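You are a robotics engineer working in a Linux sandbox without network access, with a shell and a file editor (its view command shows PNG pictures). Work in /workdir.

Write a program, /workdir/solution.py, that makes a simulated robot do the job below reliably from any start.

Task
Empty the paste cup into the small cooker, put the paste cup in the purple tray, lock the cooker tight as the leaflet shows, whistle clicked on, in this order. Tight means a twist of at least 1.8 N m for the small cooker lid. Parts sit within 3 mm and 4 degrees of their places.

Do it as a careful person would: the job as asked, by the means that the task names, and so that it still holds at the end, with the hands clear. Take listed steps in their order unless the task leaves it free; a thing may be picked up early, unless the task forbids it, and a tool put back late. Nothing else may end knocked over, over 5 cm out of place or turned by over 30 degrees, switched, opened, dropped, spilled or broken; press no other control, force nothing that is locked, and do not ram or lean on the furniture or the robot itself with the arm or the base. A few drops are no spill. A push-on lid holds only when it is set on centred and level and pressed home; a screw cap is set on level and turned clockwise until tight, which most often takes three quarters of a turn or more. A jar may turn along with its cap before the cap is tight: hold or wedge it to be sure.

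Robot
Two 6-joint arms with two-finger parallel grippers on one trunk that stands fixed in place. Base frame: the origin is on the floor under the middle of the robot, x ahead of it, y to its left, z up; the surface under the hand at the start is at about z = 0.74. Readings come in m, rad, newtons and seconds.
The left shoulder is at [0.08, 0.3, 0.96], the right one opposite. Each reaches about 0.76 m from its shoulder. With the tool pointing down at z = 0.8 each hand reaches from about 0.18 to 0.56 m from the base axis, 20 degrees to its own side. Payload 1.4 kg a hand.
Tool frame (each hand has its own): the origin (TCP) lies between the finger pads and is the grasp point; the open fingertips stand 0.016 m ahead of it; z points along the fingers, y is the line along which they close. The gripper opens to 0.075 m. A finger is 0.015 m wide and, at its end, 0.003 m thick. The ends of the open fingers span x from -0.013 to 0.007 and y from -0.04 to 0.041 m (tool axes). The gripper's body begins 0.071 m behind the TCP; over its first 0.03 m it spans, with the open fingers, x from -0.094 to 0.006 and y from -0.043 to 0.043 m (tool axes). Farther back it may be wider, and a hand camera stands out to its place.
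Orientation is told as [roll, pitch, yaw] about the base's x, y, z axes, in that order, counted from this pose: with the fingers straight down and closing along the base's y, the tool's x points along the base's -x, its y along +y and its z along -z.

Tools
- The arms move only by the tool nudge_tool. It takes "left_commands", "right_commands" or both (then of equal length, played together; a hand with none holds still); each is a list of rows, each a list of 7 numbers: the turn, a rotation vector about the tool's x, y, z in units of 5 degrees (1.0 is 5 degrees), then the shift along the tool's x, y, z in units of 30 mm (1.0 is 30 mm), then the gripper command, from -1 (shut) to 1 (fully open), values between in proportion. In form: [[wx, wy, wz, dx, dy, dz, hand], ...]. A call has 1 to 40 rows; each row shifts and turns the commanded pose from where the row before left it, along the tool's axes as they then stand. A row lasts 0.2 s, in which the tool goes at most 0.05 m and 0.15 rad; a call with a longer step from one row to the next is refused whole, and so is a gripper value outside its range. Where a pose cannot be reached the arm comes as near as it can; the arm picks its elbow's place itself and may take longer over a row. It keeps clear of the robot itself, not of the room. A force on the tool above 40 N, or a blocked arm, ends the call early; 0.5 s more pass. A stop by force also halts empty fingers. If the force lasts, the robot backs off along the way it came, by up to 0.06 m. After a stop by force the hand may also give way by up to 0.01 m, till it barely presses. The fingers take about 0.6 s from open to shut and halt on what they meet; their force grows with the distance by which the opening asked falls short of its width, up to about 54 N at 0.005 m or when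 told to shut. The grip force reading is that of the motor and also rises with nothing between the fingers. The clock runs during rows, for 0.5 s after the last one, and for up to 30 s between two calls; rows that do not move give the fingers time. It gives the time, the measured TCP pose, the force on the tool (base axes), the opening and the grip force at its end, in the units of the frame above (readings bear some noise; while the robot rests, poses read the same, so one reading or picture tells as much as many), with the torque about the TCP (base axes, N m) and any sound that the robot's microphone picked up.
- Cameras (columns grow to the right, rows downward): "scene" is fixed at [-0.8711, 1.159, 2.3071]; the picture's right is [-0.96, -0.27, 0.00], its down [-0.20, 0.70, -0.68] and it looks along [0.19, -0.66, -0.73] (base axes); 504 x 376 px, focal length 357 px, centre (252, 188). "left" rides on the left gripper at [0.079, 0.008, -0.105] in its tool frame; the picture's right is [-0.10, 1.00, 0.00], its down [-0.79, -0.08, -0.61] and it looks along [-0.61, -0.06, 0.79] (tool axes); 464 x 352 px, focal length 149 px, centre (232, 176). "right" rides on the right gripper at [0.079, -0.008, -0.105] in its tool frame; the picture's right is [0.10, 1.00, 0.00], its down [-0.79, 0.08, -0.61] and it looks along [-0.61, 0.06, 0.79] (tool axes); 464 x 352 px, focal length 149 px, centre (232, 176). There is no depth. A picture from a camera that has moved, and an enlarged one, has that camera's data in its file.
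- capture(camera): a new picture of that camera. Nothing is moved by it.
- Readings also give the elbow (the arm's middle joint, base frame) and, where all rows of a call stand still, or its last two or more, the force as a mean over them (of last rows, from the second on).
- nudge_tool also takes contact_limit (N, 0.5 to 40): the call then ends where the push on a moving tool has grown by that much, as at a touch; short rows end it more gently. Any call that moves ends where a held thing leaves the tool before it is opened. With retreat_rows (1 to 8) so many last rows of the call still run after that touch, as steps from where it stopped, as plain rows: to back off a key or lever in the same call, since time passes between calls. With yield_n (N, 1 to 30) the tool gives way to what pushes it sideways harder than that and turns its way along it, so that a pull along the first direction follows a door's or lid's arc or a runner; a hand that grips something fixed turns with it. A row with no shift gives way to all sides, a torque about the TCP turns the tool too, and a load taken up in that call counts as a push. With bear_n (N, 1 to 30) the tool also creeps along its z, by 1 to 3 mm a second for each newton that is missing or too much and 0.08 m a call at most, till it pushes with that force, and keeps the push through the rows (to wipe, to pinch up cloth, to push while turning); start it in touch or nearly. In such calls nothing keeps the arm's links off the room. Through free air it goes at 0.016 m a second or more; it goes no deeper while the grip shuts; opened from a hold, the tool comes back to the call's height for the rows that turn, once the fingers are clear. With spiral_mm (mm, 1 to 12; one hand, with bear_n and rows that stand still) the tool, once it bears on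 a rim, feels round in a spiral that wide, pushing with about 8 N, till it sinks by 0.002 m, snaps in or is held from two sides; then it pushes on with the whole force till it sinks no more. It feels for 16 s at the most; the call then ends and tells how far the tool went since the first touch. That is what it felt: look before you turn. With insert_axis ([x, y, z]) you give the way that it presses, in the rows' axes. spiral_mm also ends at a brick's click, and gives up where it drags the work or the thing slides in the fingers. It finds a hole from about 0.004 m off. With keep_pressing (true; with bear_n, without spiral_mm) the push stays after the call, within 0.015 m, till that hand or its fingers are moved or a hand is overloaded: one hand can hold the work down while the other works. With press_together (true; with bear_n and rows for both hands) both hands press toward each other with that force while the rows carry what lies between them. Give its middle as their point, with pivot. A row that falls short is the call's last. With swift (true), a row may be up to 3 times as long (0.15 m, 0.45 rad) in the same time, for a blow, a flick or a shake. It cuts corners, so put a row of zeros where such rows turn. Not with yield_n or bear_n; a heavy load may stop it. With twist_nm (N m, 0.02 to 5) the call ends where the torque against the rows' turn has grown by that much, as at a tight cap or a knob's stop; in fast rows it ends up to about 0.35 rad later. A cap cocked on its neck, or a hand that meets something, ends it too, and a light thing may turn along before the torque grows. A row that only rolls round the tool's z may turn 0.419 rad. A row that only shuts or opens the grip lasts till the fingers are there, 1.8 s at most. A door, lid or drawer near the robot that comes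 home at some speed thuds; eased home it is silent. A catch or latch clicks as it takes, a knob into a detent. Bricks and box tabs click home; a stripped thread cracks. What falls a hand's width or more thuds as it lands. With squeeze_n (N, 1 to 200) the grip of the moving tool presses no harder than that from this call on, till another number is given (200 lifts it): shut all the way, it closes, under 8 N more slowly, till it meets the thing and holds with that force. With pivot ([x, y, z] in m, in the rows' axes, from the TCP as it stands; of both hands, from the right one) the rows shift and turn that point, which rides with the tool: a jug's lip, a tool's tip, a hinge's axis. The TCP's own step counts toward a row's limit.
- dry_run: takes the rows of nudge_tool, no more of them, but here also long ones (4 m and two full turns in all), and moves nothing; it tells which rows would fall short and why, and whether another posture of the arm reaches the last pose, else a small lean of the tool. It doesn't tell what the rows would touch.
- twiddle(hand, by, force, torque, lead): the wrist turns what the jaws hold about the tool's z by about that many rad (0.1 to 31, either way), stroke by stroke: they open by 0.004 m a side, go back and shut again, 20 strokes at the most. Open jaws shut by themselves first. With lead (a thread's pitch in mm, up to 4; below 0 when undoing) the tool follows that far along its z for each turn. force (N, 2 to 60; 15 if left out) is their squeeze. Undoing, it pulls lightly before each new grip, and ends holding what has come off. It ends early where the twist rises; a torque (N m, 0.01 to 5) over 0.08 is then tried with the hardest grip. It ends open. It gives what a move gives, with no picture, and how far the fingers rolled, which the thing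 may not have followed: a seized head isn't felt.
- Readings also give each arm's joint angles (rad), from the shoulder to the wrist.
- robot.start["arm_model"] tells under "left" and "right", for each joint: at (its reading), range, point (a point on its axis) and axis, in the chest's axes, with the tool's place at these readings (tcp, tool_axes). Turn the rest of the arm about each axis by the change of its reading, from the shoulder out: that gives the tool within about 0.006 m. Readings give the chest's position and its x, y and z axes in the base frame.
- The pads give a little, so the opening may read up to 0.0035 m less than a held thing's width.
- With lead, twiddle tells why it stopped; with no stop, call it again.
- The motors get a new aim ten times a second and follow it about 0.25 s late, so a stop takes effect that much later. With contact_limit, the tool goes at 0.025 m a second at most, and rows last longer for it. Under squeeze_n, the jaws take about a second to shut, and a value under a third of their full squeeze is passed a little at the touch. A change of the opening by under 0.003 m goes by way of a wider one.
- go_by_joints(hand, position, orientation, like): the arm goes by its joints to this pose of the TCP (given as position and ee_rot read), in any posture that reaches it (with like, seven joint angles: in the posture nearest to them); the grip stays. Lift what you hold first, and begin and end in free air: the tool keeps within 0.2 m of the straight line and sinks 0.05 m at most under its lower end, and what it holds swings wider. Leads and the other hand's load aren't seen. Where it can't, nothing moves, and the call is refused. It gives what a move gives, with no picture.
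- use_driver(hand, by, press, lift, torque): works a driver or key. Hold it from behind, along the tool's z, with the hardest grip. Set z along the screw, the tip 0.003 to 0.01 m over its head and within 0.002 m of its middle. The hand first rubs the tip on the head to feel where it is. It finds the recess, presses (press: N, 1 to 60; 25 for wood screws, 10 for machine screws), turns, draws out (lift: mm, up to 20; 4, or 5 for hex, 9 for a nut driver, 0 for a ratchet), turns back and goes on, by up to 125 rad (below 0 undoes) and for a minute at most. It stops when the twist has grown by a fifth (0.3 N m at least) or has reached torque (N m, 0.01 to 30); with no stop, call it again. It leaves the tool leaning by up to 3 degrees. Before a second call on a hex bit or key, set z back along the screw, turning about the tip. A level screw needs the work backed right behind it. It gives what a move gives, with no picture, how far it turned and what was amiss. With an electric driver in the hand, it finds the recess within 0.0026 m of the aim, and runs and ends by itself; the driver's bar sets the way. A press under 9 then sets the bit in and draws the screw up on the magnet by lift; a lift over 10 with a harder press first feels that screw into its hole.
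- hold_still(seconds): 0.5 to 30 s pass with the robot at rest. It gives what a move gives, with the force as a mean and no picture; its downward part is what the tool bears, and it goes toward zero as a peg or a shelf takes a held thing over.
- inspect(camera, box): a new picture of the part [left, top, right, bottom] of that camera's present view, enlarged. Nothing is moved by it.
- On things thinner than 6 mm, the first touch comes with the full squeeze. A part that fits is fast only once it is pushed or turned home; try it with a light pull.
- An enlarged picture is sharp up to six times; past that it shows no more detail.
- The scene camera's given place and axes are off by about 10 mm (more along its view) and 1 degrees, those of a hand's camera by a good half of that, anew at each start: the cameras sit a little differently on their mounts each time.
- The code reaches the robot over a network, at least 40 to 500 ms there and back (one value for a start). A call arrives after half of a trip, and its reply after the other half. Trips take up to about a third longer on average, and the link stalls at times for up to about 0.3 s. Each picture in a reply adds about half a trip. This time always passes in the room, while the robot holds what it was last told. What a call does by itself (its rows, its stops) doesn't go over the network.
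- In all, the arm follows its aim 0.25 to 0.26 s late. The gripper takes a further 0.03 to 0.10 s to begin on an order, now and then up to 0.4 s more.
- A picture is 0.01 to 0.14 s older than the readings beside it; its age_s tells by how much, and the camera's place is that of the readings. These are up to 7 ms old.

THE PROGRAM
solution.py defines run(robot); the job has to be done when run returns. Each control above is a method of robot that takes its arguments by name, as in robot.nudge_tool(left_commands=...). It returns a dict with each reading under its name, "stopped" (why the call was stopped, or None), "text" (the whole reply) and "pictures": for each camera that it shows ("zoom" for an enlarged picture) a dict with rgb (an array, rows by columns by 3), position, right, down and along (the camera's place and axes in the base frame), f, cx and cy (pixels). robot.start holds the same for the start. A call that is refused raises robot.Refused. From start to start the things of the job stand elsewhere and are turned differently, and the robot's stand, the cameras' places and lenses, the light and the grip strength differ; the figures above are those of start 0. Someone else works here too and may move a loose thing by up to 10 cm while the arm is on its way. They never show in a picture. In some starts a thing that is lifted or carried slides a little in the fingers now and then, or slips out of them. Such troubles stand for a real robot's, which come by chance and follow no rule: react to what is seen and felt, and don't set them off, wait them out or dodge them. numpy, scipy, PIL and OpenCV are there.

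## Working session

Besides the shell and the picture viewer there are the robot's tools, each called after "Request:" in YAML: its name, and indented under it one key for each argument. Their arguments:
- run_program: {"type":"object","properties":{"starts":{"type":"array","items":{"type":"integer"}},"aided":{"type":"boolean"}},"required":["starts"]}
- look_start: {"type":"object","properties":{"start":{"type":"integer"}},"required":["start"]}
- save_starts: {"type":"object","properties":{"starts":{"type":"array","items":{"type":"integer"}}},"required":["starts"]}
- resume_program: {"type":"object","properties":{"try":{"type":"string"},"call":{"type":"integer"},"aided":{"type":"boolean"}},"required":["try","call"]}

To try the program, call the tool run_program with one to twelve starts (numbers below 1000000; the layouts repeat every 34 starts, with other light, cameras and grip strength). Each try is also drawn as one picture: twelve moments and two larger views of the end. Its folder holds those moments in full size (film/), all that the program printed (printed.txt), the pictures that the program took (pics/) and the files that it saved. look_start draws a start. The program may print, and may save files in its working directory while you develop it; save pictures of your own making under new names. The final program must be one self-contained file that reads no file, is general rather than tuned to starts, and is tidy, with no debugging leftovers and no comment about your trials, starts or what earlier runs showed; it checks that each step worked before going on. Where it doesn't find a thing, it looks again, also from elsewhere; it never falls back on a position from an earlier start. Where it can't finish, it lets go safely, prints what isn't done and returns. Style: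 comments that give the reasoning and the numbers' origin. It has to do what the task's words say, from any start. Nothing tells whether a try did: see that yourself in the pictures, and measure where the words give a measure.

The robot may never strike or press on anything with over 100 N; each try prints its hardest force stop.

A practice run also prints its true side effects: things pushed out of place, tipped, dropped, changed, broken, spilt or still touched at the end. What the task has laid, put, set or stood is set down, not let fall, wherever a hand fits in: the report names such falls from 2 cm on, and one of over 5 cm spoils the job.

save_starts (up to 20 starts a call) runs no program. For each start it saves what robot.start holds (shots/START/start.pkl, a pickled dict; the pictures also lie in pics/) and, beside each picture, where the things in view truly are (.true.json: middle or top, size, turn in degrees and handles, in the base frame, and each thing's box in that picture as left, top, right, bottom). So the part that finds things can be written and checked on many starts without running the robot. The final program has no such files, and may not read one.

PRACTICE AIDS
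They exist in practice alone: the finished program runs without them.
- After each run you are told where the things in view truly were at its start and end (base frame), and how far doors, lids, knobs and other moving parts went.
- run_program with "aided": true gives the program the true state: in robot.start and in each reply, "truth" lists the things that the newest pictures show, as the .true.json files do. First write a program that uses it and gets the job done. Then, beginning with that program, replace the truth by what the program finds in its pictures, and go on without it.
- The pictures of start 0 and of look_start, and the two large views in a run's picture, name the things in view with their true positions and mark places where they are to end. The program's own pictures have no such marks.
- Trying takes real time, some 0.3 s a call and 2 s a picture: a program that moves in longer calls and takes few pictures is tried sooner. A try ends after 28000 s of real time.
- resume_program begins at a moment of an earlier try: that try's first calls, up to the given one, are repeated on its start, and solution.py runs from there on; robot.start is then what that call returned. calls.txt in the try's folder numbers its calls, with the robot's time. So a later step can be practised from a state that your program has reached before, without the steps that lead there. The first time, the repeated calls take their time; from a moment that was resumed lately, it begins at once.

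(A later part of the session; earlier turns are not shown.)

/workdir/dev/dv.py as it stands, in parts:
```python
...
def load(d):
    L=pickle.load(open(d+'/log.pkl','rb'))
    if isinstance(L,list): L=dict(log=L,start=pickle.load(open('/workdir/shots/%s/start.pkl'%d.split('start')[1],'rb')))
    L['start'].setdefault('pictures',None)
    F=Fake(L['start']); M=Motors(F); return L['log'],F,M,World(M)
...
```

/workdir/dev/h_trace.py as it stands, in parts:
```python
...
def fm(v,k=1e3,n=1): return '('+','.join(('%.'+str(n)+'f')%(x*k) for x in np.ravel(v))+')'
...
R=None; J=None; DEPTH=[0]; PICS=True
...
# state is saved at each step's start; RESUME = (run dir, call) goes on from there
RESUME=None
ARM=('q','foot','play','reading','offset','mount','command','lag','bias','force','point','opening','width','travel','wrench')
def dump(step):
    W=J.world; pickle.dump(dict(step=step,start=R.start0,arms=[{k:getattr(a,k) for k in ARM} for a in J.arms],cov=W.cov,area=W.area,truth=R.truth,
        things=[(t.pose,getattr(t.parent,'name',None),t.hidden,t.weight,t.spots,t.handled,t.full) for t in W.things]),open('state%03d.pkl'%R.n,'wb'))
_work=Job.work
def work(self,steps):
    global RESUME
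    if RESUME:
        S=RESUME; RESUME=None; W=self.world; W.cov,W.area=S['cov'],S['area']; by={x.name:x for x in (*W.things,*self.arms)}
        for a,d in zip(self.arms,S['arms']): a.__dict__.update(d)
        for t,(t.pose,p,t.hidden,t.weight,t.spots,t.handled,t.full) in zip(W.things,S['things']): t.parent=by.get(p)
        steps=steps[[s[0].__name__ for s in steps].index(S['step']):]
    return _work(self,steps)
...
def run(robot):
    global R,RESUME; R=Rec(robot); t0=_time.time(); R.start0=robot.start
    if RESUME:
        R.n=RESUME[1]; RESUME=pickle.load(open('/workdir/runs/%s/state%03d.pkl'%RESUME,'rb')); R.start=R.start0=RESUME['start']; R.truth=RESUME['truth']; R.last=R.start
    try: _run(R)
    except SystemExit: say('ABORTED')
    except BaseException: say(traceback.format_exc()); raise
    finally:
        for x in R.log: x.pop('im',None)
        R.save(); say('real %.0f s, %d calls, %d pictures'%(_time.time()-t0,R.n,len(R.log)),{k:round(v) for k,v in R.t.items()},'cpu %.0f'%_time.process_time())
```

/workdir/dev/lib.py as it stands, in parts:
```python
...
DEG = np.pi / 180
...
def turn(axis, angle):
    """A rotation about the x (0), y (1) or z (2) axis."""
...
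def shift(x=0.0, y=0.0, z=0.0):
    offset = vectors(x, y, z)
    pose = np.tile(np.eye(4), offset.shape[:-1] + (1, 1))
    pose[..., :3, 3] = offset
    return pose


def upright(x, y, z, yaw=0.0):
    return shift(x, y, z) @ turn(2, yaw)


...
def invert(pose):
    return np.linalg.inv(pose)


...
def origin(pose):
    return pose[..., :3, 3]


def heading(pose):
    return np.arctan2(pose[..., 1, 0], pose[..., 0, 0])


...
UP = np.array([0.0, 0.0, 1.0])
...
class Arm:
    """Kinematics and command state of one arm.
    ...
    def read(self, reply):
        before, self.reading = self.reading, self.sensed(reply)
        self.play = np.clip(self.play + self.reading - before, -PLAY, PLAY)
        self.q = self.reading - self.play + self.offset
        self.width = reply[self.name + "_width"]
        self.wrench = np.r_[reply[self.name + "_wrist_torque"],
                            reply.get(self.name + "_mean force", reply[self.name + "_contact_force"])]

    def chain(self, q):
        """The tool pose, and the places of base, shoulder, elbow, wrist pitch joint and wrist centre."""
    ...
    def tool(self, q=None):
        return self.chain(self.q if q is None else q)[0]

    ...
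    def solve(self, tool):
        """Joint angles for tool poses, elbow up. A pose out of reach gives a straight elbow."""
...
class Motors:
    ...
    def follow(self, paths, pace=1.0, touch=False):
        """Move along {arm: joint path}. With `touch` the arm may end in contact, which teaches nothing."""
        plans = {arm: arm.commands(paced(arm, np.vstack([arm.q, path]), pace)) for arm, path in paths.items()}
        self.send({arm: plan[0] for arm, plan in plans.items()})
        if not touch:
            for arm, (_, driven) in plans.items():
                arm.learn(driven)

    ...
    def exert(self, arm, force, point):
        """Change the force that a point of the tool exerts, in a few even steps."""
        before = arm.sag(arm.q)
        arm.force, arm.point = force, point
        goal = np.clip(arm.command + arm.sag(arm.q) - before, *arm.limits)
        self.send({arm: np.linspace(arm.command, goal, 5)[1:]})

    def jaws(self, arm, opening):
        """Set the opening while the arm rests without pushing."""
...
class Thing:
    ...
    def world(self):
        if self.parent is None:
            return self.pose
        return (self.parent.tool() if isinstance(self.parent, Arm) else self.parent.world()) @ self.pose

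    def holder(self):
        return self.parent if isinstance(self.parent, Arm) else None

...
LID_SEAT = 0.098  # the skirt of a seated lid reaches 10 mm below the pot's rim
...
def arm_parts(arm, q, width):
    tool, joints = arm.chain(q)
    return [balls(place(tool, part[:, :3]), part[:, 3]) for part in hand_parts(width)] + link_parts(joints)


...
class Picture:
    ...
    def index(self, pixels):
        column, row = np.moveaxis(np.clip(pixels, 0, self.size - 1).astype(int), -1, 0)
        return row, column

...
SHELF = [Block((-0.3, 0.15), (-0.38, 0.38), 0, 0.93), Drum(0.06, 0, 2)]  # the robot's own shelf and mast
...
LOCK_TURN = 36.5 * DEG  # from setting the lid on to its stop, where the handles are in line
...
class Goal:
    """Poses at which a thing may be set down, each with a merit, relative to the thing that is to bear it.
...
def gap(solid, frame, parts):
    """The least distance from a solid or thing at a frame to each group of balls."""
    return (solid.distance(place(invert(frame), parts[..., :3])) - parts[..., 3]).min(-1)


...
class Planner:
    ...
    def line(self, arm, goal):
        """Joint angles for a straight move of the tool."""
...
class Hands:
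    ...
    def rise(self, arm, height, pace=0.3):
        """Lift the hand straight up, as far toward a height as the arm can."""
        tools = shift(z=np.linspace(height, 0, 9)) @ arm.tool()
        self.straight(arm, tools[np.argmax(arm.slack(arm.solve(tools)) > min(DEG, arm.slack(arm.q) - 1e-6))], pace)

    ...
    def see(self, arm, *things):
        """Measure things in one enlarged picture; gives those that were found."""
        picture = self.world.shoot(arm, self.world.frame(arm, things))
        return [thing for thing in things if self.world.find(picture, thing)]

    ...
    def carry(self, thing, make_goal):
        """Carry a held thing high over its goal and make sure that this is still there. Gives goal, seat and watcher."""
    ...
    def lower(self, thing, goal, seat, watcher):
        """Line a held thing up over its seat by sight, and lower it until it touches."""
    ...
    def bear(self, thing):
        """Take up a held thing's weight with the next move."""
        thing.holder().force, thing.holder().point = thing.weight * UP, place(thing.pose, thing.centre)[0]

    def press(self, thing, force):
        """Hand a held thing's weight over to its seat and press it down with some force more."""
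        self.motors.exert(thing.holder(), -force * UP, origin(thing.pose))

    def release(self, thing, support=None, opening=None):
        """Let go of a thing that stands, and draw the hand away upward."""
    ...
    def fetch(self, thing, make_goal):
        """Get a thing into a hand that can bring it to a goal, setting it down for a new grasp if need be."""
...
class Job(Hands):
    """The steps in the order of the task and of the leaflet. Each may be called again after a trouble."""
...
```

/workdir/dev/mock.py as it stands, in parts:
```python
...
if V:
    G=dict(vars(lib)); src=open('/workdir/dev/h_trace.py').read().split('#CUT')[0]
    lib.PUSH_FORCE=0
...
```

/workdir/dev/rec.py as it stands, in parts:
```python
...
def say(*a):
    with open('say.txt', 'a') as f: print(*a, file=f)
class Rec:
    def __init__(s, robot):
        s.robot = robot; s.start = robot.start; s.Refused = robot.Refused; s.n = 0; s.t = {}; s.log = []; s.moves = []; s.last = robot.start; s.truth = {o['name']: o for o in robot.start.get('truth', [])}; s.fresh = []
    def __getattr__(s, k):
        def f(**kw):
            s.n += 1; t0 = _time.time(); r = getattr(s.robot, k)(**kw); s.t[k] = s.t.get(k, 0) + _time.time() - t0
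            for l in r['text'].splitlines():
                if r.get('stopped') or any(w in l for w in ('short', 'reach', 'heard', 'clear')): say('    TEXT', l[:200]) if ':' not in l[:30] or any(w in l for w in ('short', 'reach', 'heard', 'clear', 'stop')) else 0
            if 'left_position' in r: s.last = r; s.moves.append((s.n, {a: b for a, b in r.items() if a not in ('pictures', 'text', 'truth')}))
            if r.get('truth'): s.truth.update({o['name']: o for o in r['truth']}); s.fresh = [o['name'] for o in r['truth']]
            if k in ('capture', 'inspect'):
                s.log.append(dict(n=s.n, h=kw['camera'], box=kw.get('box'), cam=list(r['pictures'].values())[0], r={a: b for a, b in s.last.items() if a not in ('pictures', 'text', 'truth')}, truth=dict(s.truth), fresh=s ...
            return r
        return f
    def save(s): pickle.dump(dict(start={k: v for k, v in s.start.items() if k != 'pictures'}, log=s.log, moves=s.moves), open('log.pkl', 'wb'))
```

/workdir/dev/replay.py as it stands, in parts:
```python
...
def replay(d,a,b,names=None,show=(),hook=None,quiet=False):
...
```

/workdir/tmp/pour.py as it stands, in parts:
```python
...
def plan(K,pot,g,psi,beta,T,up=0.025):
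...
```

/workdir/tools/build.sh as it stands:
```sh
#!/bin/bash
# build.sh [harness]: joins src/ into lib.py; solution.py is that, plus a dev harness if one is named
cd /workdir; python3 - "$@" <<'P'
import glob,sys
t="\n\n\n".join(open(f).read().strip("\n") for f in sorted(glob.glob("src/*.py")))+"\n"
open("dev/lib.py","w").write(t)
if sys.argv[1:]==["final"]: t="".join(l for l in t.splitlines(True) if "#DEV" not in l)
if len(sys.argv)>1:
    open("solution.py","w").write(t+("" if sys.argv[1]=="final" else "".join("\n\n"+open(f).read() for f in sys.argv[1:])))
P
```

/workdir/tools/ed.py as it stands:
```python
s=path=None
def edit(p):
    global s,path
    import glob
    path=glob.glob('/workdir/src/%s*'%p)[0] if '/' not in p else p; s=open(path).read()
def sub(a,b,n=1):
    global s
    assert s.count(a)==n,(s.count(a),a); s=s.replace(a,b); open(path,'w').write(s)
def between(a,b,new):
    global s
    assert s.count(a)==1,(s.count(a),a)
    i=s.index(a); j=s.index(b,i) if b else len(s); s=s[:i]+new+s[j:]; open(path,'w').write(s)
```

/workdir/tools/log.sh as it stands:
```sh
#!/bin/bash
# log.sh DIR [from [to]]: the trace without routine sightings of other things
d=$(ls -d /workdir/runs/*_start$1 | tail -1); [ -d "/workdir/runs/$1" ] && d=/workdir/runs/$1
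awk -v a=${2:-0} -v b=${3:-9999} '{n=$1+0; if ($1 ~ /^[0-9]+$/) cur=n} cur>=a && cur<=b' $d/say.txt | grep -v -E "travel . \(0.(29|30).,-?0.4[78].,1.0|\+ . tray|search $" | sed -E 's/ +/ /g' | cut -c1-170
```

```bash
cd /workdir && cp -r src old/src_g && PYTHONPATH=tools python3 - <<'P'
from ed import *
edit('/workdir/dev/rec.py')
sub("s.fresh = []\n","s.fresh = []; s.old = {}\n")
sub("r = getattr(s.robot, k)(**kw);","r = s.old.pop(s.n, None) or getattr(s.robot, k)(**kw);")
sub("if a not in ('pictures', 'text', 'truth')}))\n","if a not in ('pictures', 'truth')}))\n")
sub("    def save(s):",'''    def replay(s, d, last):
        L = pickle.load(open('/workdir/runs/%s/log.pkl' % d, 'rb'))
        s.old = {n: dict(dict(text=''), **m) for n, m in L['moves'] if n <= last}
        s.old.update({e['n']: dict(text='', pictures={'x': e['cam']}, truth=[e['truth'][k] for k in e['fresh']]) for e in L['log'] if e['n'] <= last})
    def save(s):''')
edit('/workdir/dev/h_trace.py')
sub("truth=R.truth,\n","truth=R.truth,rng=W.random,fall=J.fall,\n")
sub("t.handled,t.full) for t in W.things]),","t.handled,t.full) for t in W.things],fallen=[t.fallen for t in W.things]),")
sub("        for a,d in zip(self.arms,S['arms'])","        W.random=S.get('rng',W.random); self.fall=S.get('fall')\n        for t,f in zip(W.things,S.get('fallen',[])): t.fallen=f\n        for a,d in zip(self.arms,S['arms'])")
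sub("RESUME=None\nARM","RESUME=None\nARM")
sub('''        R.n=RESUME[1]; RESUME=pickle.load(open('/workdir/runs/%s/state%03d.pkl'%RESUME,'rb'));''','''        R.replay(RESUME[0],RESUME[-1]); R.n=RESUME[1]; RESUME=pickle.load(open('/workdir/runs/%s/state%03d.pkl'%RESUME[:2],'rb'));''')
P
ls runs/031_start10 | grep state; grep -n "set_lid" runs/031_start10/say.txt
```

```text
state000.pkl
state005.pkl
state025.pkl
state038.pkl
state068.pkl
state112.pkl
state134.pkl
state155.pkl
107: 68 152.1 set_lid
243:155 359.8 set_lid
```

```bash
cd /workdir && cat > dev/x.py <<'P'
RESUME=('031_start10',0,108)
def tl(): t=R.truth['small cooker lid']; p=R.truth['small cooker']; return 'TRUE z%.3f t%d f%.3f y%d'%(t['centre'][2],t['tilt'],t['foot_top_z'][0],(t['yaw']-p['yaw'])%360)
def set_lid(self):
        gasket, lid, pot = self.world.gasket, self.world.lid, self.world.pot
        goal = Goal(pot, upright(0, 0, LID_SEAT, LOCK_TURN)[None], entry=0.008)
        self.fetch(lid, lambda: goal)
        gasket.hidden = pot.hidden = False
        arm, (_, seat, watcher) = lid.holder(), self.carry(lid, lambda: goal)
        gasket.hidden = True
        self.lower(lid, goal, seat, watcher)
        self.press(lid, 3.0)
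        self.see(watcher, lid, pot); say(tl())
        arm.force=np.zeros(3)
        self.motors.jaws(arm,0.046)
        self.see(watcher, lid, pot); say(tl())
        for a in (-5,-4,-4):
            arc = pot.world() @ turn(2, np.linspace(0, a, 6) * DEG) @ invert(pot.world())
            self.motors.follow({arm: arm.solve(arc @ arm.tool())}, 0.15, touch=True)
            self.see(watcher, lid, pot); say(tl(),arm.wrench)
        self.release(lid, pot)
        self.see(watcher, lid, pot); say(tl())
        raise SystemExit
Job.set_lid=set_lid
P
tools/build.sh dev/rec.py dev/h_trace.py dev/x.py
```

```text
(no output)
```

Request:
resume_program:
  try: "031_start10"
  call: 108
  aided: true

```text
start 10: the program ran to its end; ended at 292 s after 11 calls; force stops 0; side effects: none; picture: runs/032_start10/film.png
truly, at the start (base frame, m): paste cup middle [0.395, -0.183, 0.776], turned -85.0 degrees; small cooker middle [0.459, -0.007, 0.794], turned 150.0 degrees; kanji tray top [0.452, 0.349, 0.744], turned -171.0 degrees; gasket middle [0.461, 0.295, 0.757], turned -171.0 degrees; small cooker lid middle [0.527, -0.431, 0.765], turned 18.0 degrees; red-topped whistle middle [0.498, 0.442, 0.759], turned 9.0 degrees; purple tray middle [0.452, 0.349, 0.747], turned -171.0 degrees; leaflet middle [0.737, -0.035, 0.873], turned -90.0 degrees
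truly, at the end (base frame, m): paste cup middle [0.388, 0.45, 0.78], turned -14.0 degrees; small cooker middle [0.459, -0.007, 0.794], turned 150.0 degrees; kanji tray top [0.452, 0.349, 0.744], turned -171.0 degrees; gasket middle [0.507, -0.036, 0.848], turned 142.0 degrees; small cooker lid middle [0.442, -0.042, 0.863], turned -175.0 degrees; red-topped whistle middle [0.498, 0.443, 0.759], turned 9.0 degrees; leaflet middle [0.737, -0.035, 0.873], turned -90.0 degrees; purple tray middle [0.452, 0.349, 0.747], turned -171.0 degrees
```

```bash
cd /workdir; tools/log.sh 032_start10 105 130 2>/dev/null | cut -c1-170
```

```text
105 243.4 + l pot s0.4 at(0.5109,-0.0322,0.7399)y150.2 l0.2 err(5.1,1.8,-0.1)y0.2 0.86/0.24 0.93/0.99 !2
105 243.4 + l lid s0.7 at(0.5123,-0.0305,0.8553)y-172.9 l0.5 err(5.3,2.8,2.3)y0.1 0.85/0.40 1.00/0.92 !2
106 246.4 sink 21.4 lid rel(0.1,-0.5,97.7) l1.3 y36.9 F(-2.0,-2.2,-2.2) lead(0.0,1.5,0.0,0.4,0.1,0.0) 
107 248.0 lean -3.0 lid rel(-1.0,-1.6,94.0) l1.7 y36.6 F(-0.8,0.1,3.6) 
108 248.0 + l lid s0.7 at(0.5123,-0.0328,0.8381)y-173.1 l1.2 err(6.2,1.6,5.1)y-0.1 0.97/0.46 1.00/0.93 !1
108 248.0 + l pot s0.3 at(0.5108,-0.0322,0.7399)y150.1 l0.2 err(5.0,1.8,-0.1)y0.1 0.70/0.36 0.98/0.90 !1
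TRUE z0.863 t2 f0.833 y37
109 279.1 jaws r 46 -> 45.5 lid rel(-4.1,-5.0,93.0) l1.7 y36.7
110 279.1 + l lid s0.6 at(0.5117,-0.0342,0.8423)y-172.6 l4.3 tilt4 mid(4.2,0.7,-0.4) 0.84/0.47 1.00/0.92 !5
110 279.1 + l pot s0.3 at(0.5111,-0.0328,0.7399)y150.2 l0.2 err(5.3,1.2,-0.1)y0.2 0.79/0.23 0.98/0.84 !6
TRUE z0.863 t4 f0.827 y38
112 282.1 + l lid s0.6 at(0.5104,-0.0334,0.8424)y-175.2 l3.1 tilt4 mid(3.9,3.6,1.0) 0.86/0.48 0.93/0.92 !8
112 282.1 + l pot s0.3 at(0.5112,-0.0327,0.7399)y150.2 l0.2 err(5.4,1.3,-0.1)y0.2 0.72/0.24 0.98/0.83 !1
TRUE z0.863 t4 f0.828 y36 [ 0.04 -0.03 -0.01 -2.4 -1.4 0.3 ]
114 284.8 + l lid s0.6 at(0.5110,-0.0335,0.8421)y-174.8 l3.7 tilt4 mid(5.3,2.8,-0.0) 0.86/0.48 0.98/0.91 !3
114 284.8 + l pot s0.3 at(0.5112,-0.0327,0.7399)y150.2 l0.2 err(5.5,1.3,-0.1)y0.2 0.72/0.24 0.98/0.81 !0
TRUE z0.863 t4 f0.826 y36 [ 0.03 -0.01 0.04 -1.5 -3.8 -0.6 ]
116 287.6 + l lid s0.6 at(0.5114,-0.0339,0.8420)y-174.8 l3.9 tilt4 mid(5.8,2.4,-0.3) 0.84/0.47 0.98/0.91 !2
116 287.6 + l pot s0.3 at(0.5113,-0.0327,0.7399)y150.2 l0.2 err(5.6,1.3,-0.1)y0.2 0.72/0.24 0.98/0.82 !0
TRUE z0.863 t4 f0.826 y35 [ 0. -0.03 0.03 -2. -2.7 -1. ]
116 287.6 release lid pot
117 289.7 jaws r 70 -> 70.1
118 292.2 straight r to(0.397,-0.043,0.947) miss(-3.4,-1.9,-3.9) rot(0.8,0.8,-0.6)
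119 292.2 + l lid s0.8 at(0.5080,-0.0355,0.8381)y-178.0 l0.3 tilt4 mid(3.5,4.3,-0.2) 0.57/0.45 0.88/0.96 !4
119 292.2 MISS l pot s0.8 at(0.5086,-0.0354,0.7401)y147.0 l0.3 err(2.8,-1.4,0.1)y-3.0 0.17/0.22 0.74/0.97 !2
TRUE z0.863 t4 f0.826 y35
ABORTED
real 128 s, 119 calls, 43 pictures {'inspect': 10, 'nudge_tool': 68, 'capture': 0} cpu 51
```

```bash
cd /workdir && grep -n -A22 "def set_lid" old/src_f/70_job.py | grep -n -E "press|Goal|lower"; ls old; for d in runs/029_start1 runs/029_start6 runs/030_start{0,1,9,22,6} runs/031_start{2,5,7,8,10,12}; do echo $d; grep -E "(sink|lean).* lid rel" $d/say.txt | sed -E 's/ +/ /g' | cut -c1-130; done
```

```text
5:95-        goal = Goal(pot, upright(0, 0, LID_SEAT, LOCK_TURN)[None], entry=0.008)
12:102-        self.lower(lid, goal, seat, watcher)
13:103-        self.press(lid, 1.0)
src_a
src_b
src_c
src_d
src_e
src_f
src_g
runs/029_start1
197 479.1 sink 26.8 lid rel(-0.5,-1.7,99.0) l1.0 y36.7 F(-0.5,1.4,-0.7) lead(0.0,2.2,-0.1,0.6,0.0,0.1) 
198 480.9 lean -1.0 lid rel(-0.8,-1.8,98.3) l1.0 y36.7 F(0.2,0.8,4.1) 
255 597.2 sink 25.3 lid rel(-0.6,-2.5,100.0) l1.7 y36.1 F(-2.2,-1.2,-1.9) lead(0.0,2.3,0.0,0.1,-0.0,-0.2) 
256 599.1 lean -1.0 lid rel(-0.4,-2.9,99.4) l1.7 y36.3 F(-2.0,-1.3,3.2) 
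283 658.4 sink 24.8 lid rel(0.0,-2.0,100.1) l1.6 y37.5 F(-1.0,1.1,-2.7) lead(0.1,2.2,0.1,-0.1,0.0,-0.0) 
284 660.3 lean -1.0 lid rel(-0.3,-2.1,97.4) l1.8 y37.6 F(-0.5,0.7,2.7) 
316 725.4 sink 24.5 lid rel(0.1,-1.8,100.2) l1.7 y36.8 F(-2.9,-0.7,-1.1) lead(0.1,2.2,0.1,0.1,0.0,-0.1) 
317 727.3 lean -1.0 lid rel(0.2,-2.3,98.2) l1.8 y36.8 F(-5.0,-1.2,3.4) 
373 860.6 sink 20.9 lid rel(0.7,-3.1,96.6) l0.6 y37.0 F(-3.4,-2.2,-4.1) lead(0.1,2.0,0.1,0.2,0.1,0.4) 
374 862.5 lean -1.0 lid rel(1.4,-3.4,96.0) l0.6 y37.1 F(-4.9,-2.6,1.0) 
runs/029_start6
119 262.1 sink 27.5 lid rel(-0.7,-2.1,99.5) l1.0 y36.3 F(-0.9,-1.1,-1.3) lead(0.0,2.1,-0.3,0.7,-0.0,-0.1) 
120 263.7 lean -1.0 lid rel(-1.3,-1.8,98.2) l0.8 y36.3 F(-2.0,-1.5,3.2) 
runs/030_start0
 81 195.8 sink 22.0 lid rel(0.3,-0.8,98.7) l0.9 y37.1 F(-1.4,-0.6,-2.4) lead(0.0,1.8,0.1,0.3,-0.0,0.0) 
 82 197.4 lean -1.0 lid rel(-1.3,-0.1,95.9) l1.1 y37.1 F(-1.8,-0.5,1.4) 
runs/030_start1
133 348.0 sink 25.4 lid rel(0.8,0.6,100.1) l0.4 y36.3 F(0.8,0.4,-1.8) lead(0.0,2.7,-0.1,0.6,-0.0,-0.1) 
134 349.8 lean -1.0 lid rel(0.3,0.7,98.2) l0.4 y36.4 F(-1.1,-1.0,4.1) 
runs/030_start9
121 274.8 sink 19.5 lid rel(-1.5,-0.8,99.8) l2.2 y36.4 F(-1.3,-0.7,-3.2) lead(0.0,1.9,0.0,0.1,-0.0,-0.1) 
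122 276.4 lean -1.0 lid rel(-1.5,-0.8,97.2) l2.3 y36.3 F(-0.8,-0.1,0.5) 
runs/030_start22
134 337.2 sink 20.1 lid rel(-0.7,-0.4,99.0) l1.4 y36.1 F(0.4,-0.1,-3.0) lead(0.0,2.2,-0.1,0.4,-0.0,0.0) 
135 338.8 lean -1.0 lid rel(-2.3,-1.8,93.4) l1.8 y36.2 F(1.5,0.0,2.6) 
runs/030_start6
127 296.2 sink 25.3 lid rel(-1.7,-2.4,98.5) l0.8 y36.5 F(-0.7,0.4,-4.2) lead(0.0,2.0,-0.3,0.3,-0.0,0.1) 
128 297.8 lean -1.0 lid rel(-2.8,-2.0,94.3) l1.3 y36.6 F(-0.4,-0.5,0.7) 
runs/031_start2
 84 230.8 sink 19.8 lid rel(-1.1,-0.5,96.7) l0.7 y36.8 F(-1.3,-0.9,-0.8) lead(0.0,1.7,-0.0,0.7,0.1,0.2) 
 85 232.7 lean -3.0 lid rel(-2.4,-0.8,95.0) l1.0 y36.8 F(-1.2,-0.7,3.3) 
runs/031_start5
132 335.5 sink 23.4 lid rel(-0.4,0.6,96.4) l0.4 y36.8 F(-1.3,-1.7,-2.8) lead(0.0,1.6,-0.2,0.9,-0.4,-0.3) 
133 337.1 lean -3.0 lid rel(-1.4,0.3,94.6) l0.6 y36.8 F(0.1,-0.4,5.2) 
runs/031_start7
 88 224.6 sink 20.9 lid rel(-0.1,-0.0,99.9) l1.3 y36.3 F(-1.8,-0.9,-1.7) lead(0.0,1.7,0.1,0.5,-0.0,0.2) 
 89 226.3 lean -3.0 lid rel(-0.9,-1.0,95.2) l1.4 y36.4 F(-0.4,0.5,5.8) 
runs/031_start8
109 271.3 sink 24.0 lid rel(-0.8,0.7,99.2) l0.9 y36.6 F(-1.7,-1.3,-1.6) lead(0.0,1.9,-0.0,0.5,-0.1,0.1) 
110 273.0 lean -3.0 lid rel(-2.1,-0.9,94.1) l1.7 y36.6 F(0.0,-0.8,4.1) 
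runs/031_start10
106 246.4 sink 21.4 lid rel(0.1,-0.5,97.7) l1.3 y36.9 F(-2.0,-2.2,-2.2) lead(0.0,1.5,0.0,0.4,0.1,0.0) 
107 248.0 lean -3.0 lid rel(-1.0,-1.6,94.0) l1.7 y36.6 F(-0.8,0.1,3.6) 
runs/031_start12
 81 213.5 sink 26.6 lid rel(0.4,-1.1,99.0) l0.7 y36.6 F(-1.1,0.0,-2.1) lead(0.0,1.9,-0.3,0.5,-0.0,0.1) 
 82 215.3 lean -3.0 lid rel(-1.3,-2.2,94.1) l1.4 y36.6 F(-0.1,-0.7,5.3) 
```

```bash
cd /workdir && cat > dev/x.py <<'P'
RESUME=('031_start10',0,108)
def tl():
    t=R.truth['small cooker lid']; p=R.truth['small cooker']; u=lambda o,k:np.array(o['centre'][:2])-k*np.array([np.cos(np.radians(o['yaw'])),np.sin(np.radians(o['yaw']))])
    W=J.world; P=invert(W.pot.world())@W.lid.world(); P=turn(2,-heading(P))@P
    return 'TRUE z%.3f t%d f%.3f pitch %.1f y%d d%s | est pitch %.1f roll %.1f %s'%(t['centre'][2],t['tilt'],t['foot_top_z'][0],(t['centre'][2]-.0248-t['foot_top_z'][0])/.1515/DEG,(t['yaw']-p['yaw'])%360,fm(u(t,.0625)-u(p,.054)),-P[2,0]/DEG,P[2,1]/DEG,fm(origin(P)))
def set_lid(self):
        gasket, lid, pot = self.world.gasket, self.world.lid, self.world.pot
        goal = Goal(pot, upright(0, 0, LID_SEAT, LOCK_TURN)[None], entry=0.008)
        self.fetch(lid, lambda: goal)
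        gasket.hidden = pot.hidden = False
        arm, (_, seat, watcher) = lid.holder(), self.carry(lid, lambda: goal)
        gasket.hidden = True
        self.lower(lid, goal, seat, watcher)
        self.press(lid, 3.0)
        def look(w): self.see(watcher, lid, pot); say('XX',w,tl(),fm(arm.wrench[:3],1,2),fm(arm.wrench[3:],1,1))
        look('pressed')
        def rock(a,x):
            P=lid.world()@shift(x,0,.01); self.motors.follow({arm:self.plan.line(arm,P@turn(1,a*DEG)@invert(P)@arm.tool())},.15,touch=True)
        self.press(lid,0.0); look('press 0')
        rock(-1.5,.08); look('rock')
        rock(-1.5,.08); look('rock')
        self.press(lid,3.0); look('press 3')
        self.bear(lid); self.rise(arm,.02); look('risen')
        sink=self.motors.sink
        def slow(arm,point,depth):
            for k in range(6): sink(arm,point,depth/6); look('sink')
        self.motors.sink=slow
        self.lower(lid, goal, seat, watcher)
        for f in (-2,0,3): self.press(lid,f); look('press %d'%f)
        arm.force=np.zeros(3)
        self.motors.jaws(arm,0.046); look('open')
        raise SystemExit
Job.set_lid=set_lid
P
tools/build.sh dev/rec.py dev/h_trace.py dev/x.py
```

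```text
(no output)
```

Request:
resume_program:
  try: "031_start10"
  call: 108
  aided: true

```text
start 10: the program ran to its end; ended at 316 s after 36 calls; force stops 0; side effects: none; picture: runs/033_start10/film.png
truly, at the start (base frame, m): paste cup middle [0.395, -0.183, 0.776], turned -85.0 degrees; small cooker middle [0.459, -0.007, 0.794], turned 150.0 degrees; kanji tray top [0.452, 0.349, 0.744], turned -171.0 degrees; gasket middle [0.461, 0.295, 0.757], turned -171.0 degrees; small cooker lid middle [0.527, -0.431, 0.765], turned 18.0 degrees; red-topped whistle middle [0.498, 0.442, 0.759], turned 9.0 degrees; purple tray middle [0.452, 0.349, 0.747], turned -171.0 degrees; leaflet middle [0.737, -0.035, 0.873], turned -90.0 degrees
truly, at the end (base frame, m): paste cup middle [0.388, 0.45, 0.78], turned -14.0 degrees; small cooker middle [0.458, -0.008, 0.794], turned 150.0 degrees; kanji tray top [0.452, 0.349, 0.744], turned -171.0 degrees; small cooker lid middle [0.444, -0.043, 0.863], turned -173.0 degrees; red-topped whistle middle [0.498, 0.443, 0.759], turned 9.0 degrees; leaflet middle [0.737, -0.035, 0.873], turned -90.0 degrees; purple tray middle [0.452, 0.349, 0.747], turned -171.0 degrees
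```

```bash
cd /workdir; grep -E "XX|TROUBLE|TEXT st|Error" $(ls -d runs/*_start10 | tail -1)/say.txt | cut -c1-170
```

```text
XX pressed TRUE z0.863 t2 f0.833 pitch 2.0 y37 d(0.3,-0.4) | est pitch 1.1 roll 0.8 (-1.2,0.9,98.1) (0.18,-0.24,-0.05) (-0.8,0.1,3.6)
XX press 0 TRUE z0.863 t2 f0.832 pitch 2.3 y37 d(0.3,-0.4) | est pitch 1.1 roll 1.0 (-1.0,0.5,99.1) (0.00,-0.11,0.01) (0.4,-0.7,2.3)
XX rock TRUE z0.864 t1 f0.838 pitch 0.5 y37 d(1.3,-0.4) | est pitch -0.5 roll 0.7 (-0.8,0.1,98.5) (0.26,-0.23,-0.02) (-3.1,-2.2,-1.1)
XX rock TRUE z0.866 t2 f0.836 pitch 2.0 y37 d(1.3,-0.4) | est pitch -1.4 roll 0.9 (-0.5,0.0,99.1) (0.10,-0.38,-0.05) (-2.4,-1.8,-1.3)
XX press 3 TRUE z0.863 t0 f0.838 pitch 0.1 y37 d(0.3,0.6) | est pitch -0.3 roll -0.1 (-0.4,-0.0,98.1) (-0.27,0.17,0.00) (-0.1,1.8,1.6)
XX risen TRUE z0.880 t1 f0.853 pitch 0.8 y37 d(0.3,-0.4) | est pitch -0.9 roll 0.2 (-0.3,0.3,114.4) (-0.04,0.06,-0.02) (-0.5,-0.4,-4.9)
XX sink TRUE z0.879 t2 f0.849 pitch 2.0 y37 d(0.3,1.6) | est pitch 1.3 roll 0.0 (-1.3,-2.1,115.7) (-0.01,0.11,0.00) (-0.7,-0.6,-2.4)
XX sink TRUE z0.876 t1 f0.847 pitch 1.6 y37 d(0.3,0.6) | est pitch 0.9 roll 0.3 (-0.7,-1.7,112.1) (-0.01,0.08,-0.01) (-2.1,-1.4,-3.6)
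XX sink TRUE z0.875 t1 f0.846 pitch 1.6 y37 d(0.3,0.6) | est pitch 1.0 roll 0.4 (-0.7,-1.7,111.7) (-0.01,0.10,0.02) (-0.9,-1.4,-2.9)
XX sink TRUE z0.874 t1 f0.846 pitch 1.2 y37 d(0.3,0.6) | est pitch 0.9 roll 0.5 (-0.6,-1.5,111.0) (-0.04,0.10,-0.01) (-1.1,-1.8,-3.2)
XX sink TRUE z0.874 t1 f0.846 pitch 1.2 y37 d(0.3,0.6) | est pitch 0.9 roll 0.6 (-0.6,-1.5,111.0) (0.01,0.13,-0.03) (-1.2,-0.2,-3.1)
XX sink TRUE z0.874 t1 f0.845 pitch 1.6 y37 d(0.3,0.6) | est pitch 0.9 roll 0.6 (-0.6,-1.5,110.8) (-0.03,0.10,0.00) (-0.7,-0.6,-2.8)
XX press -2 TRUE z0.869 t1 f0.842 pitch 0.8 y37 d(-0.7,0.6) | est pitch 0.4 roll 0.8 (0.3,-1.0,105.6) (-0.06,0.06,-0.03) (-1.2,-1.4,-3.1)
XX press 0 TRUE z0.865 t1 f0.838 pitch 0.8 y37 d(-0.7,-0.4) | est pitch 0.0 roll 1.0 (0.9,-0.7,101.5) (-0.03,0.01,-0.02) (0.2,-1.0,-1.6)
XX press 3 TRUE z0.864 t1 f0.837 pitch 0.8 y37 d(0.3,-0.4) | est pitch 0.1 roll 1.1 (0.3,-0.3,100.5) (0.23,-0.27,0.00) (1.2,-0.5,1.9)
XX open TRUE z0.863 t0 f0.838 pitch 0.1 y37 d(1.3,-0.4) | est pitch -0.0 roll 0.1 (-0.7,0.2,98.9) (0.02,0.06,0.04) (-0.0,-0.3,0.1)
```

```bash
cd /workdir && python3 - <<'P'
s=open('dev/x.py').read()
i=s.index("        look('pressed')"); j=s.index("        raise SystemExit")
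s=s[:i]+'''        for bias,dx,f in ((2.5,0,0),(2.5,.0015,1.5),(2.5,-.0015,0)):
            self.bear(lid); self.rise(arm,.02); look('risen')
            seat=upright(0,0,LID_SEAT,LOCK_TURN)@shift(dx-.08)@turn(1,-bias*DEG)@shift(.08)
            self.lower(lid, goal, seat, watcher); look('sunk')
            self.press(lid,f); look('press %d'%f)
            arm.force=np.zeros(3)
            self.motors.jaws(arm,0.046); look('open')
            self.motors.jaws(arm,0.0); look('shut')
            self.motors.exert(arm,-6*UP,np.zeros(3)); look('tip 6')
            self.motors.exert(arm,-0*UP,np.zeros(3))
'''+s[j:]
open('dev/x.py','w').write(s)
P
tools/build.sh dev/rec.py dev/h_trace.py dev/x.py
```

```text
(no output)
```

Request:
resume_program:
  try: "031_start10"
  call: 108
  aided: true

```text
start 10: the program crashed; ended at 248 s after 0 calls; force stops 0; side effects: kanji lid is still touched; picture: runs/034_start10/film.png
truly, at the start (base frame, m): paste cup middle [0.395, -0.183, 0.776], turned -85.0 degrees; small cooker middle [0.459, -0.007, 0.794], turned 150.0 degrees; kanji tray top [0.452, 0.349, 0.744], turned -171.0 degrees; gasket middle [0.461, 0.295, 0.757], turned -171.0 degrees; small cooker lid middle [0.527, -0.431, 0.765], turned 18.0 degrees; red-topped whistle middle [0.498, 0.442, 0.759], turned 9.0 degrees; purple tray middle [0.452, 0.349, 0.747], turned -171.0 degrees; leaflet middle [0.737, -0.035, 0.873], turned -90.0 degrees
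truly, at the end (base frame, m): paste cup middle [0.388, 0.45, 0.78], turned -14.0 degrees; small cooker middle [0.459, -0.007, 0.794], turned 150.0 degrees; kanji tray top [0.452, 0.349, 0.744], turned -171.0 degrees; small cooker lid middle [0.444, -0.042, 0.863], turned -173.0 degrees; red-topped whistle middle [0.498, 0.443, 0.759], turned 9.0 degrees; leaflet middle [0.737, -0.035, 0.873], turned -90.0 degrees; purple tray middle [0.452, 0.349, 0.747], turned -171.0 degrees
Traceback (most recent call last):
  File "solution.py", line 2225, in run
    try: _run(R)
         ~~~~^^^
  File "solution.py", line 2069, in run
    undone = job.work([
  File "solution.py", line 2204, in work
    return _work(self,steps)
  File "solution.py", line 2057, in work
    method()
    ~~~~~~^^
  File "solution.py", line 2249, in set_lid
    self.bear(lid); self.rise(arm,.02); look('risen')
                    ~~~~~~~~~^^^^^^^^^
  File "solution.py", line 1527, in rise
    self.straight(arm, tools[np.argmax(arm.slack(arm.solve(tools)) > min(DEG, arm.slack(arm.q) - 1e-6))], pace)
    ~~~~~~~~~~~~~^^^^^^^^^^^^^^^^^^^^^^^^^^^^^^^^^^^^^^^^^^^^^^^^^^^^^^^^^^^^^^^^^^^^^^^^^^^^^^^^^^^^^^^^^^^^^^
  File "solution.py", line 2124, in g
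    try: r=f(self,*a,**k)
           ~^^^^^^^^^^^^^
  File "solution.py", line 1522, in straight
    self.motors.follow({arm: self.plan.line(arm, tool)}, pace)
    ~~~~~~~~~~~~~~~~~~^^^^^^^^^^^^^^^^^^^^^^^^^^^^^^^^^^^^^^^^
  File "solution.py", line 2124, in g
    try: r=f(self,*a,**k)
           ~^^^^^^^^^^^^^
  File "solution.py", line 333, in follow
    self.send({arm: plan[0] for arm, plan in plans.items()})
    ~~~~~~~~~^^^^^^^^^^^^^^^^^^^^^^^^^^^^^^^^^^^^^^^^^^^^^^^
  File "solution.py", line 317, in send
    self.take(reply)
    ~~~~~~~~~^^^^^^^
  File "solution.py", line 294, in take
    arm.read(reply)
    ~~~~~~~~^^^^^^^
  File "solution.py", line 178, in read
    before, self.reading = self.reading, self.sensed(reply)
                                         ~~~~~~~~~~~^^^^^^^
  File "solution.py", line 173, in sensed
    pose = shift(*reply[self.name + "_position"] - self.base)
                  ~~~~~^^^^^^^^^^^^^^^^^^^^^^^^^
KeyError: 'left_position'
```

```bash
cd /workdir; grep -E "XX|TROUBLE|TEXT st|Error" $(ls -d runs/*_start10 | tail -1)/say.txt | cut -c1-170
```

```text
KeyError: 'left_position'
```

```bash
cd /workdir && sed -i "s/^        for bias,dx,f in/        look('pressed')\n        for bias,dx,f in/" dev/x.py; tools/build.sh dev/rec.py dev/h_trace.py dev/x.py
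```

```text
(no output)
```

Request:
resume_program:
  try: "031_start10"
  call: 108
  aided: true

```text
start 10: the program ran to its end; ended at 337 s after 49 calls; force stops 0; side effects: kanji lid is still touched; picture: runs/035_start10/film.png
truly, at the start (base frame, m): paste cup middle [0.395, -0.183, 0.776], turned -85.0 degrees; small cooker middle [0.459, -0.007, 0.794], turned 150.0 degrees; kanji tray top [0.452, 0.349, 0.744], turned -171.0 degrees; gasket middle [0.461, 0.295, 0.757], turned -171.0 degrees; small cooker lid middle [0.527, -0.431, 0.765], turned 18.0 degrees; red-topped whistle middle [0.498, 0.442, 0.759], turned 9.0 degrees; purple tray middle [0.452, 0.349, 0.747], turned -171.0 degrees; leaflet middle [0.737, -0.035, 0.873], turned -90.0 degrees
truly, at the end (base frame, m): paste cup middle [0.388, 0.45, 0.78], turned -14.0 degrees; small cooker middle [0.458, -0.008, 0.794], turned 150.0 degrees; kanji tray top [0.452, 0.349, 0.744], turned -171.0 degrees; small cooker lid middle [0.443, -0.044, 0.863], turned -173.0 degrees; red-topped whistle middle [0.498, 0.443, 0.759], turned 9.0 degrees; leaflet middle [0.737, -0.035, 0.873], turned -90.0 degrees; purple tray middle [0.452, 0.349, 0.747], turned -171.0 degrees
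```

```bash
cd /workdir; grep -E "XX|TROUBLE|TEXT st|Error" $(ls -d runs/*_start10 | tail -1)/say.txt | cut -c1-170
```

```text
XX pressed TRUE z0.863 t2 f0.833 pitch 2.0 y37 d(0.3,-0.4) | est pitch 1.1 roll 0.8 (-1.2,0.9,98.1) (0.18,-0.24,-0.05) (-0.8,0.1,3.6)
XX risen TRUE z0.881 t2 f0.851 pitch 2.0 y37 d(-0.7,-1.4) | est pitch 0.7 roll 1.2 (0.2,0.3,115.7) (0.04,0.05,-0.01) (-0.8,0.6,-4.0)
XX sunk TRUE z0.870 t3 f0.836 pitch 3.5 y37 d(1.3,-1.4) | est pitch -3.2 roll 0.6 (1.1,0.6,101.5) (0.01,0.03,-0.04) (-0.6,-1.0,-2.9)
XX press 0 TRUE z0.869 t2 f0.836 pitch 3.1 y37 d(1.3,-0.4) | est pitch -2.6 roll 0.7 (0.5,0.5,101.1) (0.06,-0.37,0.02) (-2.3,0.6,-0.4)
XX open TRUE z0.863 t0 f0.838 pitch 0.1 y37 d(1.3,-0.4) | est pitch -0.3 roll -0.1 (-0.6,0.1,98.0) (0.03,-0.01,-0.02) (-0.4,-0.2,-0.6)
XX shut TRUE z0.863 t0 f0.838 pitch 0.1 y37 d(1.3,-0.4) | est pitch -0.3 roll -0.0 (-0.4,-0.1,98.3) (0.14,-0.05,0.00) (0.1,-1.0,0.0)
XX tip 6 TRUE z0.863 t0 f0.838 pitch 0.1 y37 d(1.3,-0.4) | est pitch -0.2 roll 0.0 (-0.4,-0.1,98.5) (0.07,-0.08,0.01) (0.4,-0.9,4.9)
XX risen TRUE z0.881 t1 f0.854 pitch 0.8 y37 d(-0.7,-0.4) | est pitch -1.0 roll 0.2 (1.0,0.2,115.4) (-0.02,0.10,-0.02) (-0.1,0.3,-5.0)
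XX sunk TRUE z0.869 t3 f0.837 pitch 2.7 y37 d(0.3,-0.4) | est pitch -3.0 roll 0.6 (1.5,-0.1,102.4) (0.00,0.00,0.05) (-1.9,-1.3,-2.3)
XX press 1 TRUE z0.863 t1 f0.834 pitch 1.6 y37 d(1.3,-0.4) | est pitch 0.7 roll 0.9 (-0.5,-0.0,99.8) (0.00,-0.06,0.01) (-0.7,-0.9,0.6)
XX open TRUE z0.863 t0 f0.838 pitch 0.1 y37 d(1.3,-0.4) | est pitch -0.1 roll -0.0 (-0.8,0.3,98.4) (-0.04,0.00,-0.03) (-0.8,-0.5,-0.3)
XX shut TRUE z0.863 t0 f0.838 pitch 0.1 y38 d(1.1,-0.3) | est pitch -0.3 roll 0.1 (-0.3,-0.1,98.8) (0.22,-0.07,0.04) (-0.6,-1.9,-0.2)
XX tip 6 TRUE z0.863 t0 f0.838 pitch 0.1 y38 d(1.1,-0.3) | est pitch -0.1 roll 0.1 (-0.3,-0.1,99.0) (0.18,-0.02,0.02) (-0.4,-1.1,4.4)
XX risen TRUE z0.883 t0 f0.857 pitch 0.5 y38 d(2.1,-0.3) | est pitch -0.7 roll 0.1 (-0.7,-0.6,118.7) (-0.03,0.11,-0.03) (-0.7,0.2,-4.7)
XX sunk TRUE z0.870 t3 f0.837 pitch 3.1 y37 d(3.3,-0.4) | est pitch -3.0 roll 0.4 (-1.2,0.4,102.5) (0.00,-0.03,-0.04) (-0.7,-0.4,-1.1)
XX press 0 TRUE z0.865 t1 f0.837 pitch 1.2 y37 d(1.3,-0.4) | est pitch -0.9 roll 1.0 (-0.4,0.7,99.8) (0.15,-0.09,0.02) (-0.4,0.3,-0.1)
XX open TRUE z0.863 t0 f0.838 pitch 0.1 y37 d(0.3,-0.4) | est pitch -0.1 roll 0.0 (-0.7,0.2,98.7) (0.05,-0.04,0.03) (-0.8,-0.5,-0.1)
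XX shut TRUE z0.863 t0 f0.838 pitch 0.1 y37 d(0.3,-1.4) | est pitch -0.2 roll 0.0 (-0.3,0.1,98.9) (0.30,-0.07,-0.01) (-1.2,-1.9,-0.1)
XX tip 6 TRUE z0.863 t0 f0.838 pitch 0.1 y37 d(0.3,-1.4) | est pitch -0.1 roll 0.1 (-0.5,0.1,98.9) (0.14,0.04,0.03) (-1.2,-0.8,3.4)
```

```bash
cd /workdir && grep -l "robot's body" runs/*/say.txt runs/*/printed.txt 2>/dev/null; grep -h -o "row [0-9]*: [^;]*;" runs/*/say.txt | sed -E 's/row [0-9]+: //' | sort | uniq -c; cat dev/lay.py | head -40; python3 - <<'P'
import sys,pickle; sys.path[:0]=['/workdir/dev']
from lib import *
np.set_printoptions(precision=4,suppress=True,linewidth=200)
L=pickle.load(open('runs/031_start11/log.pkl','rb')); a=Arm(L['start'],'left')
for n,m in L['moves']:
    if n in(9,11,13,25,27,38,40,41,43,44):
        a.read(m); q=a.reading; T,J=a.chain(q); parts=arm_parts(a,q,.075)
        print(n,origin(T),'yaw',round(np.arctan2(T[1,2],T[0,2])/DEG),'elbow',J[2],'wp',J[3],'wc',J[4],[np.round([gap(s,np.eye(4),p) for p in parts],3) for s in SHELF])
P
```

```text
runs/031_start11/say.txt
     26 joint 4 at its end (1 is at the shoulder);
      3 the arm would meet the other arm;
      9 the arm would meet the robot's body;
"true layouts as World objects"
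import json
from dv import *
def layout(s):
    T={}
    for c in ('scene','left','right'):
        for o in json.load(open(f'/workdir/shots/{s}/pics/000_{c}.true.json'))['things']: T[o['name']]=o
    F=Fake(pickle.load(open(f'/workdir/shots/{s}/start.pkl','rb'))); M=Motors(F); W=World(M)
    for t in W.things: t.pose=true_pose(T,t.name)
    if W.leaflet.pose is None:
        c=T['small cooker']['centre']; W.leaflet.pose=upright(c[0]+0.28-0.0965,c[1]-0.03,.74,0)
    if W.whistle.pose is None: W.whistle.pose=W.tray.pose@shift(-.06,-.08,.004)
    W.posts.pose=upright(*origin(W.gasket.pose)[:2],TABLE,heading(W.tray.pose)+45*DEG)
    x=W.leaflet.pose[0,3]; W.area=((x-.33,W.lid.pose[1,3]-.03),(x-.05,W.tray.pose[1,3]))
    return M,W,Planner(W)
9 [ 0.267  -0.0957  0.8895] yaw -50 elbow [0.0921 0.228  1.2172] wp [0.1746 0.0425 1.0675] wc [ 0.1986 -0.0114  1.0229] [array([ 0.037,  0.11 ,  0.032,  0.064,  0.004, -0.01 ,  0.105,  0.067]), array([0.15 , 0.202, 0.132, 0.105, 0.094, 0.146, 0.082, 0.082])]
11 [ 0.268  -0.0943  0.8764] yaw -50 elbow [0.0958 0.2209 1.2153] wp [0.176  0.0431 1.0554] wc [ 0.2002 -0.0105  1.0104] [array([ 0.039,  0.111,  0.031,  0.057,  0.004, -0.01 ,  0.093,  0.057]), array([0.15 , 0.203, 0.133, 0.107, 0.095, 0.141, 0.083, 0.083])]
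13 [ 0.2685 -0.0967  0.877 ] yaw -50 elbow [0.0962 0.22   1.215 ] wp [0.1759 0.0433 1.0536] wc [ 0.2003 -0.0108  1.0095] [array([ 0.039,  0.112,  0.031,  0.057,  0.005, -0.01 ,  0.091,  0.056]), array([0.151, 0.203, 0.134, 0.107, 0.095, 0.14 , 0.083, 0.083])]
25 [ 0.2686 -0.093   0.8756] yaw -53 elbow [0.0962 0.2233 1.2158] wp [0.1764 0.0534 1.0475] wc [ 0.2023 -0.0016  1.0053] [array([ 0.039,  0.114,  0.031,  0.055,  0.009, -0.01 ,  0.085,  0.054]), array([0.148, 0.205, 0.132, 0.108, 0.099, 0.143, 0.087, 0.086])]
27 [ 0.2685 -0.0937  0.8665] yaw -53 elbow [0.0993 0.2168 1.2139] wp [0.1767 0.0529 1.0385] wc [ 0.2026 -0.0021  0.9963] [array([ 0.039,  0.114,  0.031,  0.05 ,  0.009, -0.01 ,  0.077,  0.047]), array([0.148, 0.205, 0.132, 0.109, 0.099, 0.138, 0.087, 0.086])]
38 [ 0.2708 -0.1007  0.8434] yaw -53 elbow [0.1092 0.1959 1.2061] wp [0.1806 0.0449 1.0171] wc [ 0.2063 -0.0096  0.9743] [array([ 0.042,  0.116,  0.034,  0.038,  0.009, -0.01 ,  0.057,  0.034]), array([0.155, 0.208, 0.138, 0.113, 0.099, 0.124, 0.088, 0.088])]
40 [ 0.2696 -0.1022  0.8243] yaw -53 elbow [0.1154 0.1813 1.1994] wp [0.1799 0.043  0.9987] wc [ 0.2053 -0.0115  0.9556] [array([ 0.041,  0.115,  0.033,  0.027,  0.008, -0.01 ,  0.04 ,  0.023]), array([0.154, 0.207, 0.137, 0.112, 0.098, 0.115, 0.087, 0.087])]
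41 [ 0.2698 -0.1028  0.8248] yaw -53 elbow [0.1155 0.1813 1.1994] wp [0.1801 0.0431 0.9986] wc [ 0.2056 -0.0115  0.9557] [array([ 0.041,  0.115,  0.033,  0.027,  0.008, -0.01 ,  0.04 ,  0.023]), array([0.155, 0.207, 0.137, 0.112, 0.098, 0.115, 0.087, 0.087])]
43 [ 0.2694 -0.1031  0.8227] yaw -53 elbow [0.116  0.1796 1.1986] wp [0.1798 0.0424 0.9969] wc [ 0.2052 -0.0122  0.9539] [array([ 0.041,  0.114,  0.033,  0.026,  0.008, -0.01 ,  0.038,  0.022]), array([0.154, 0.207, 0.137, 0.112, 0.098, 0.114, 0.086, 0.087])]
44 [ 0.2697 -0.1032  0.8229] yaw -53 elbow [0.1161 0.1796 1.1986] wp [0.1799 0.0426 0.9967] wc [ 0.2054 -0.0121  0.9538] [array([ 0.041,  0.115,  0.033,  0.026,  0.008, -0.01 ,  0.038,  0.022]), array([0.155, 0.207, 0.137, 0.112, 0.098, 0.114, 0.086, 0.087])]
```

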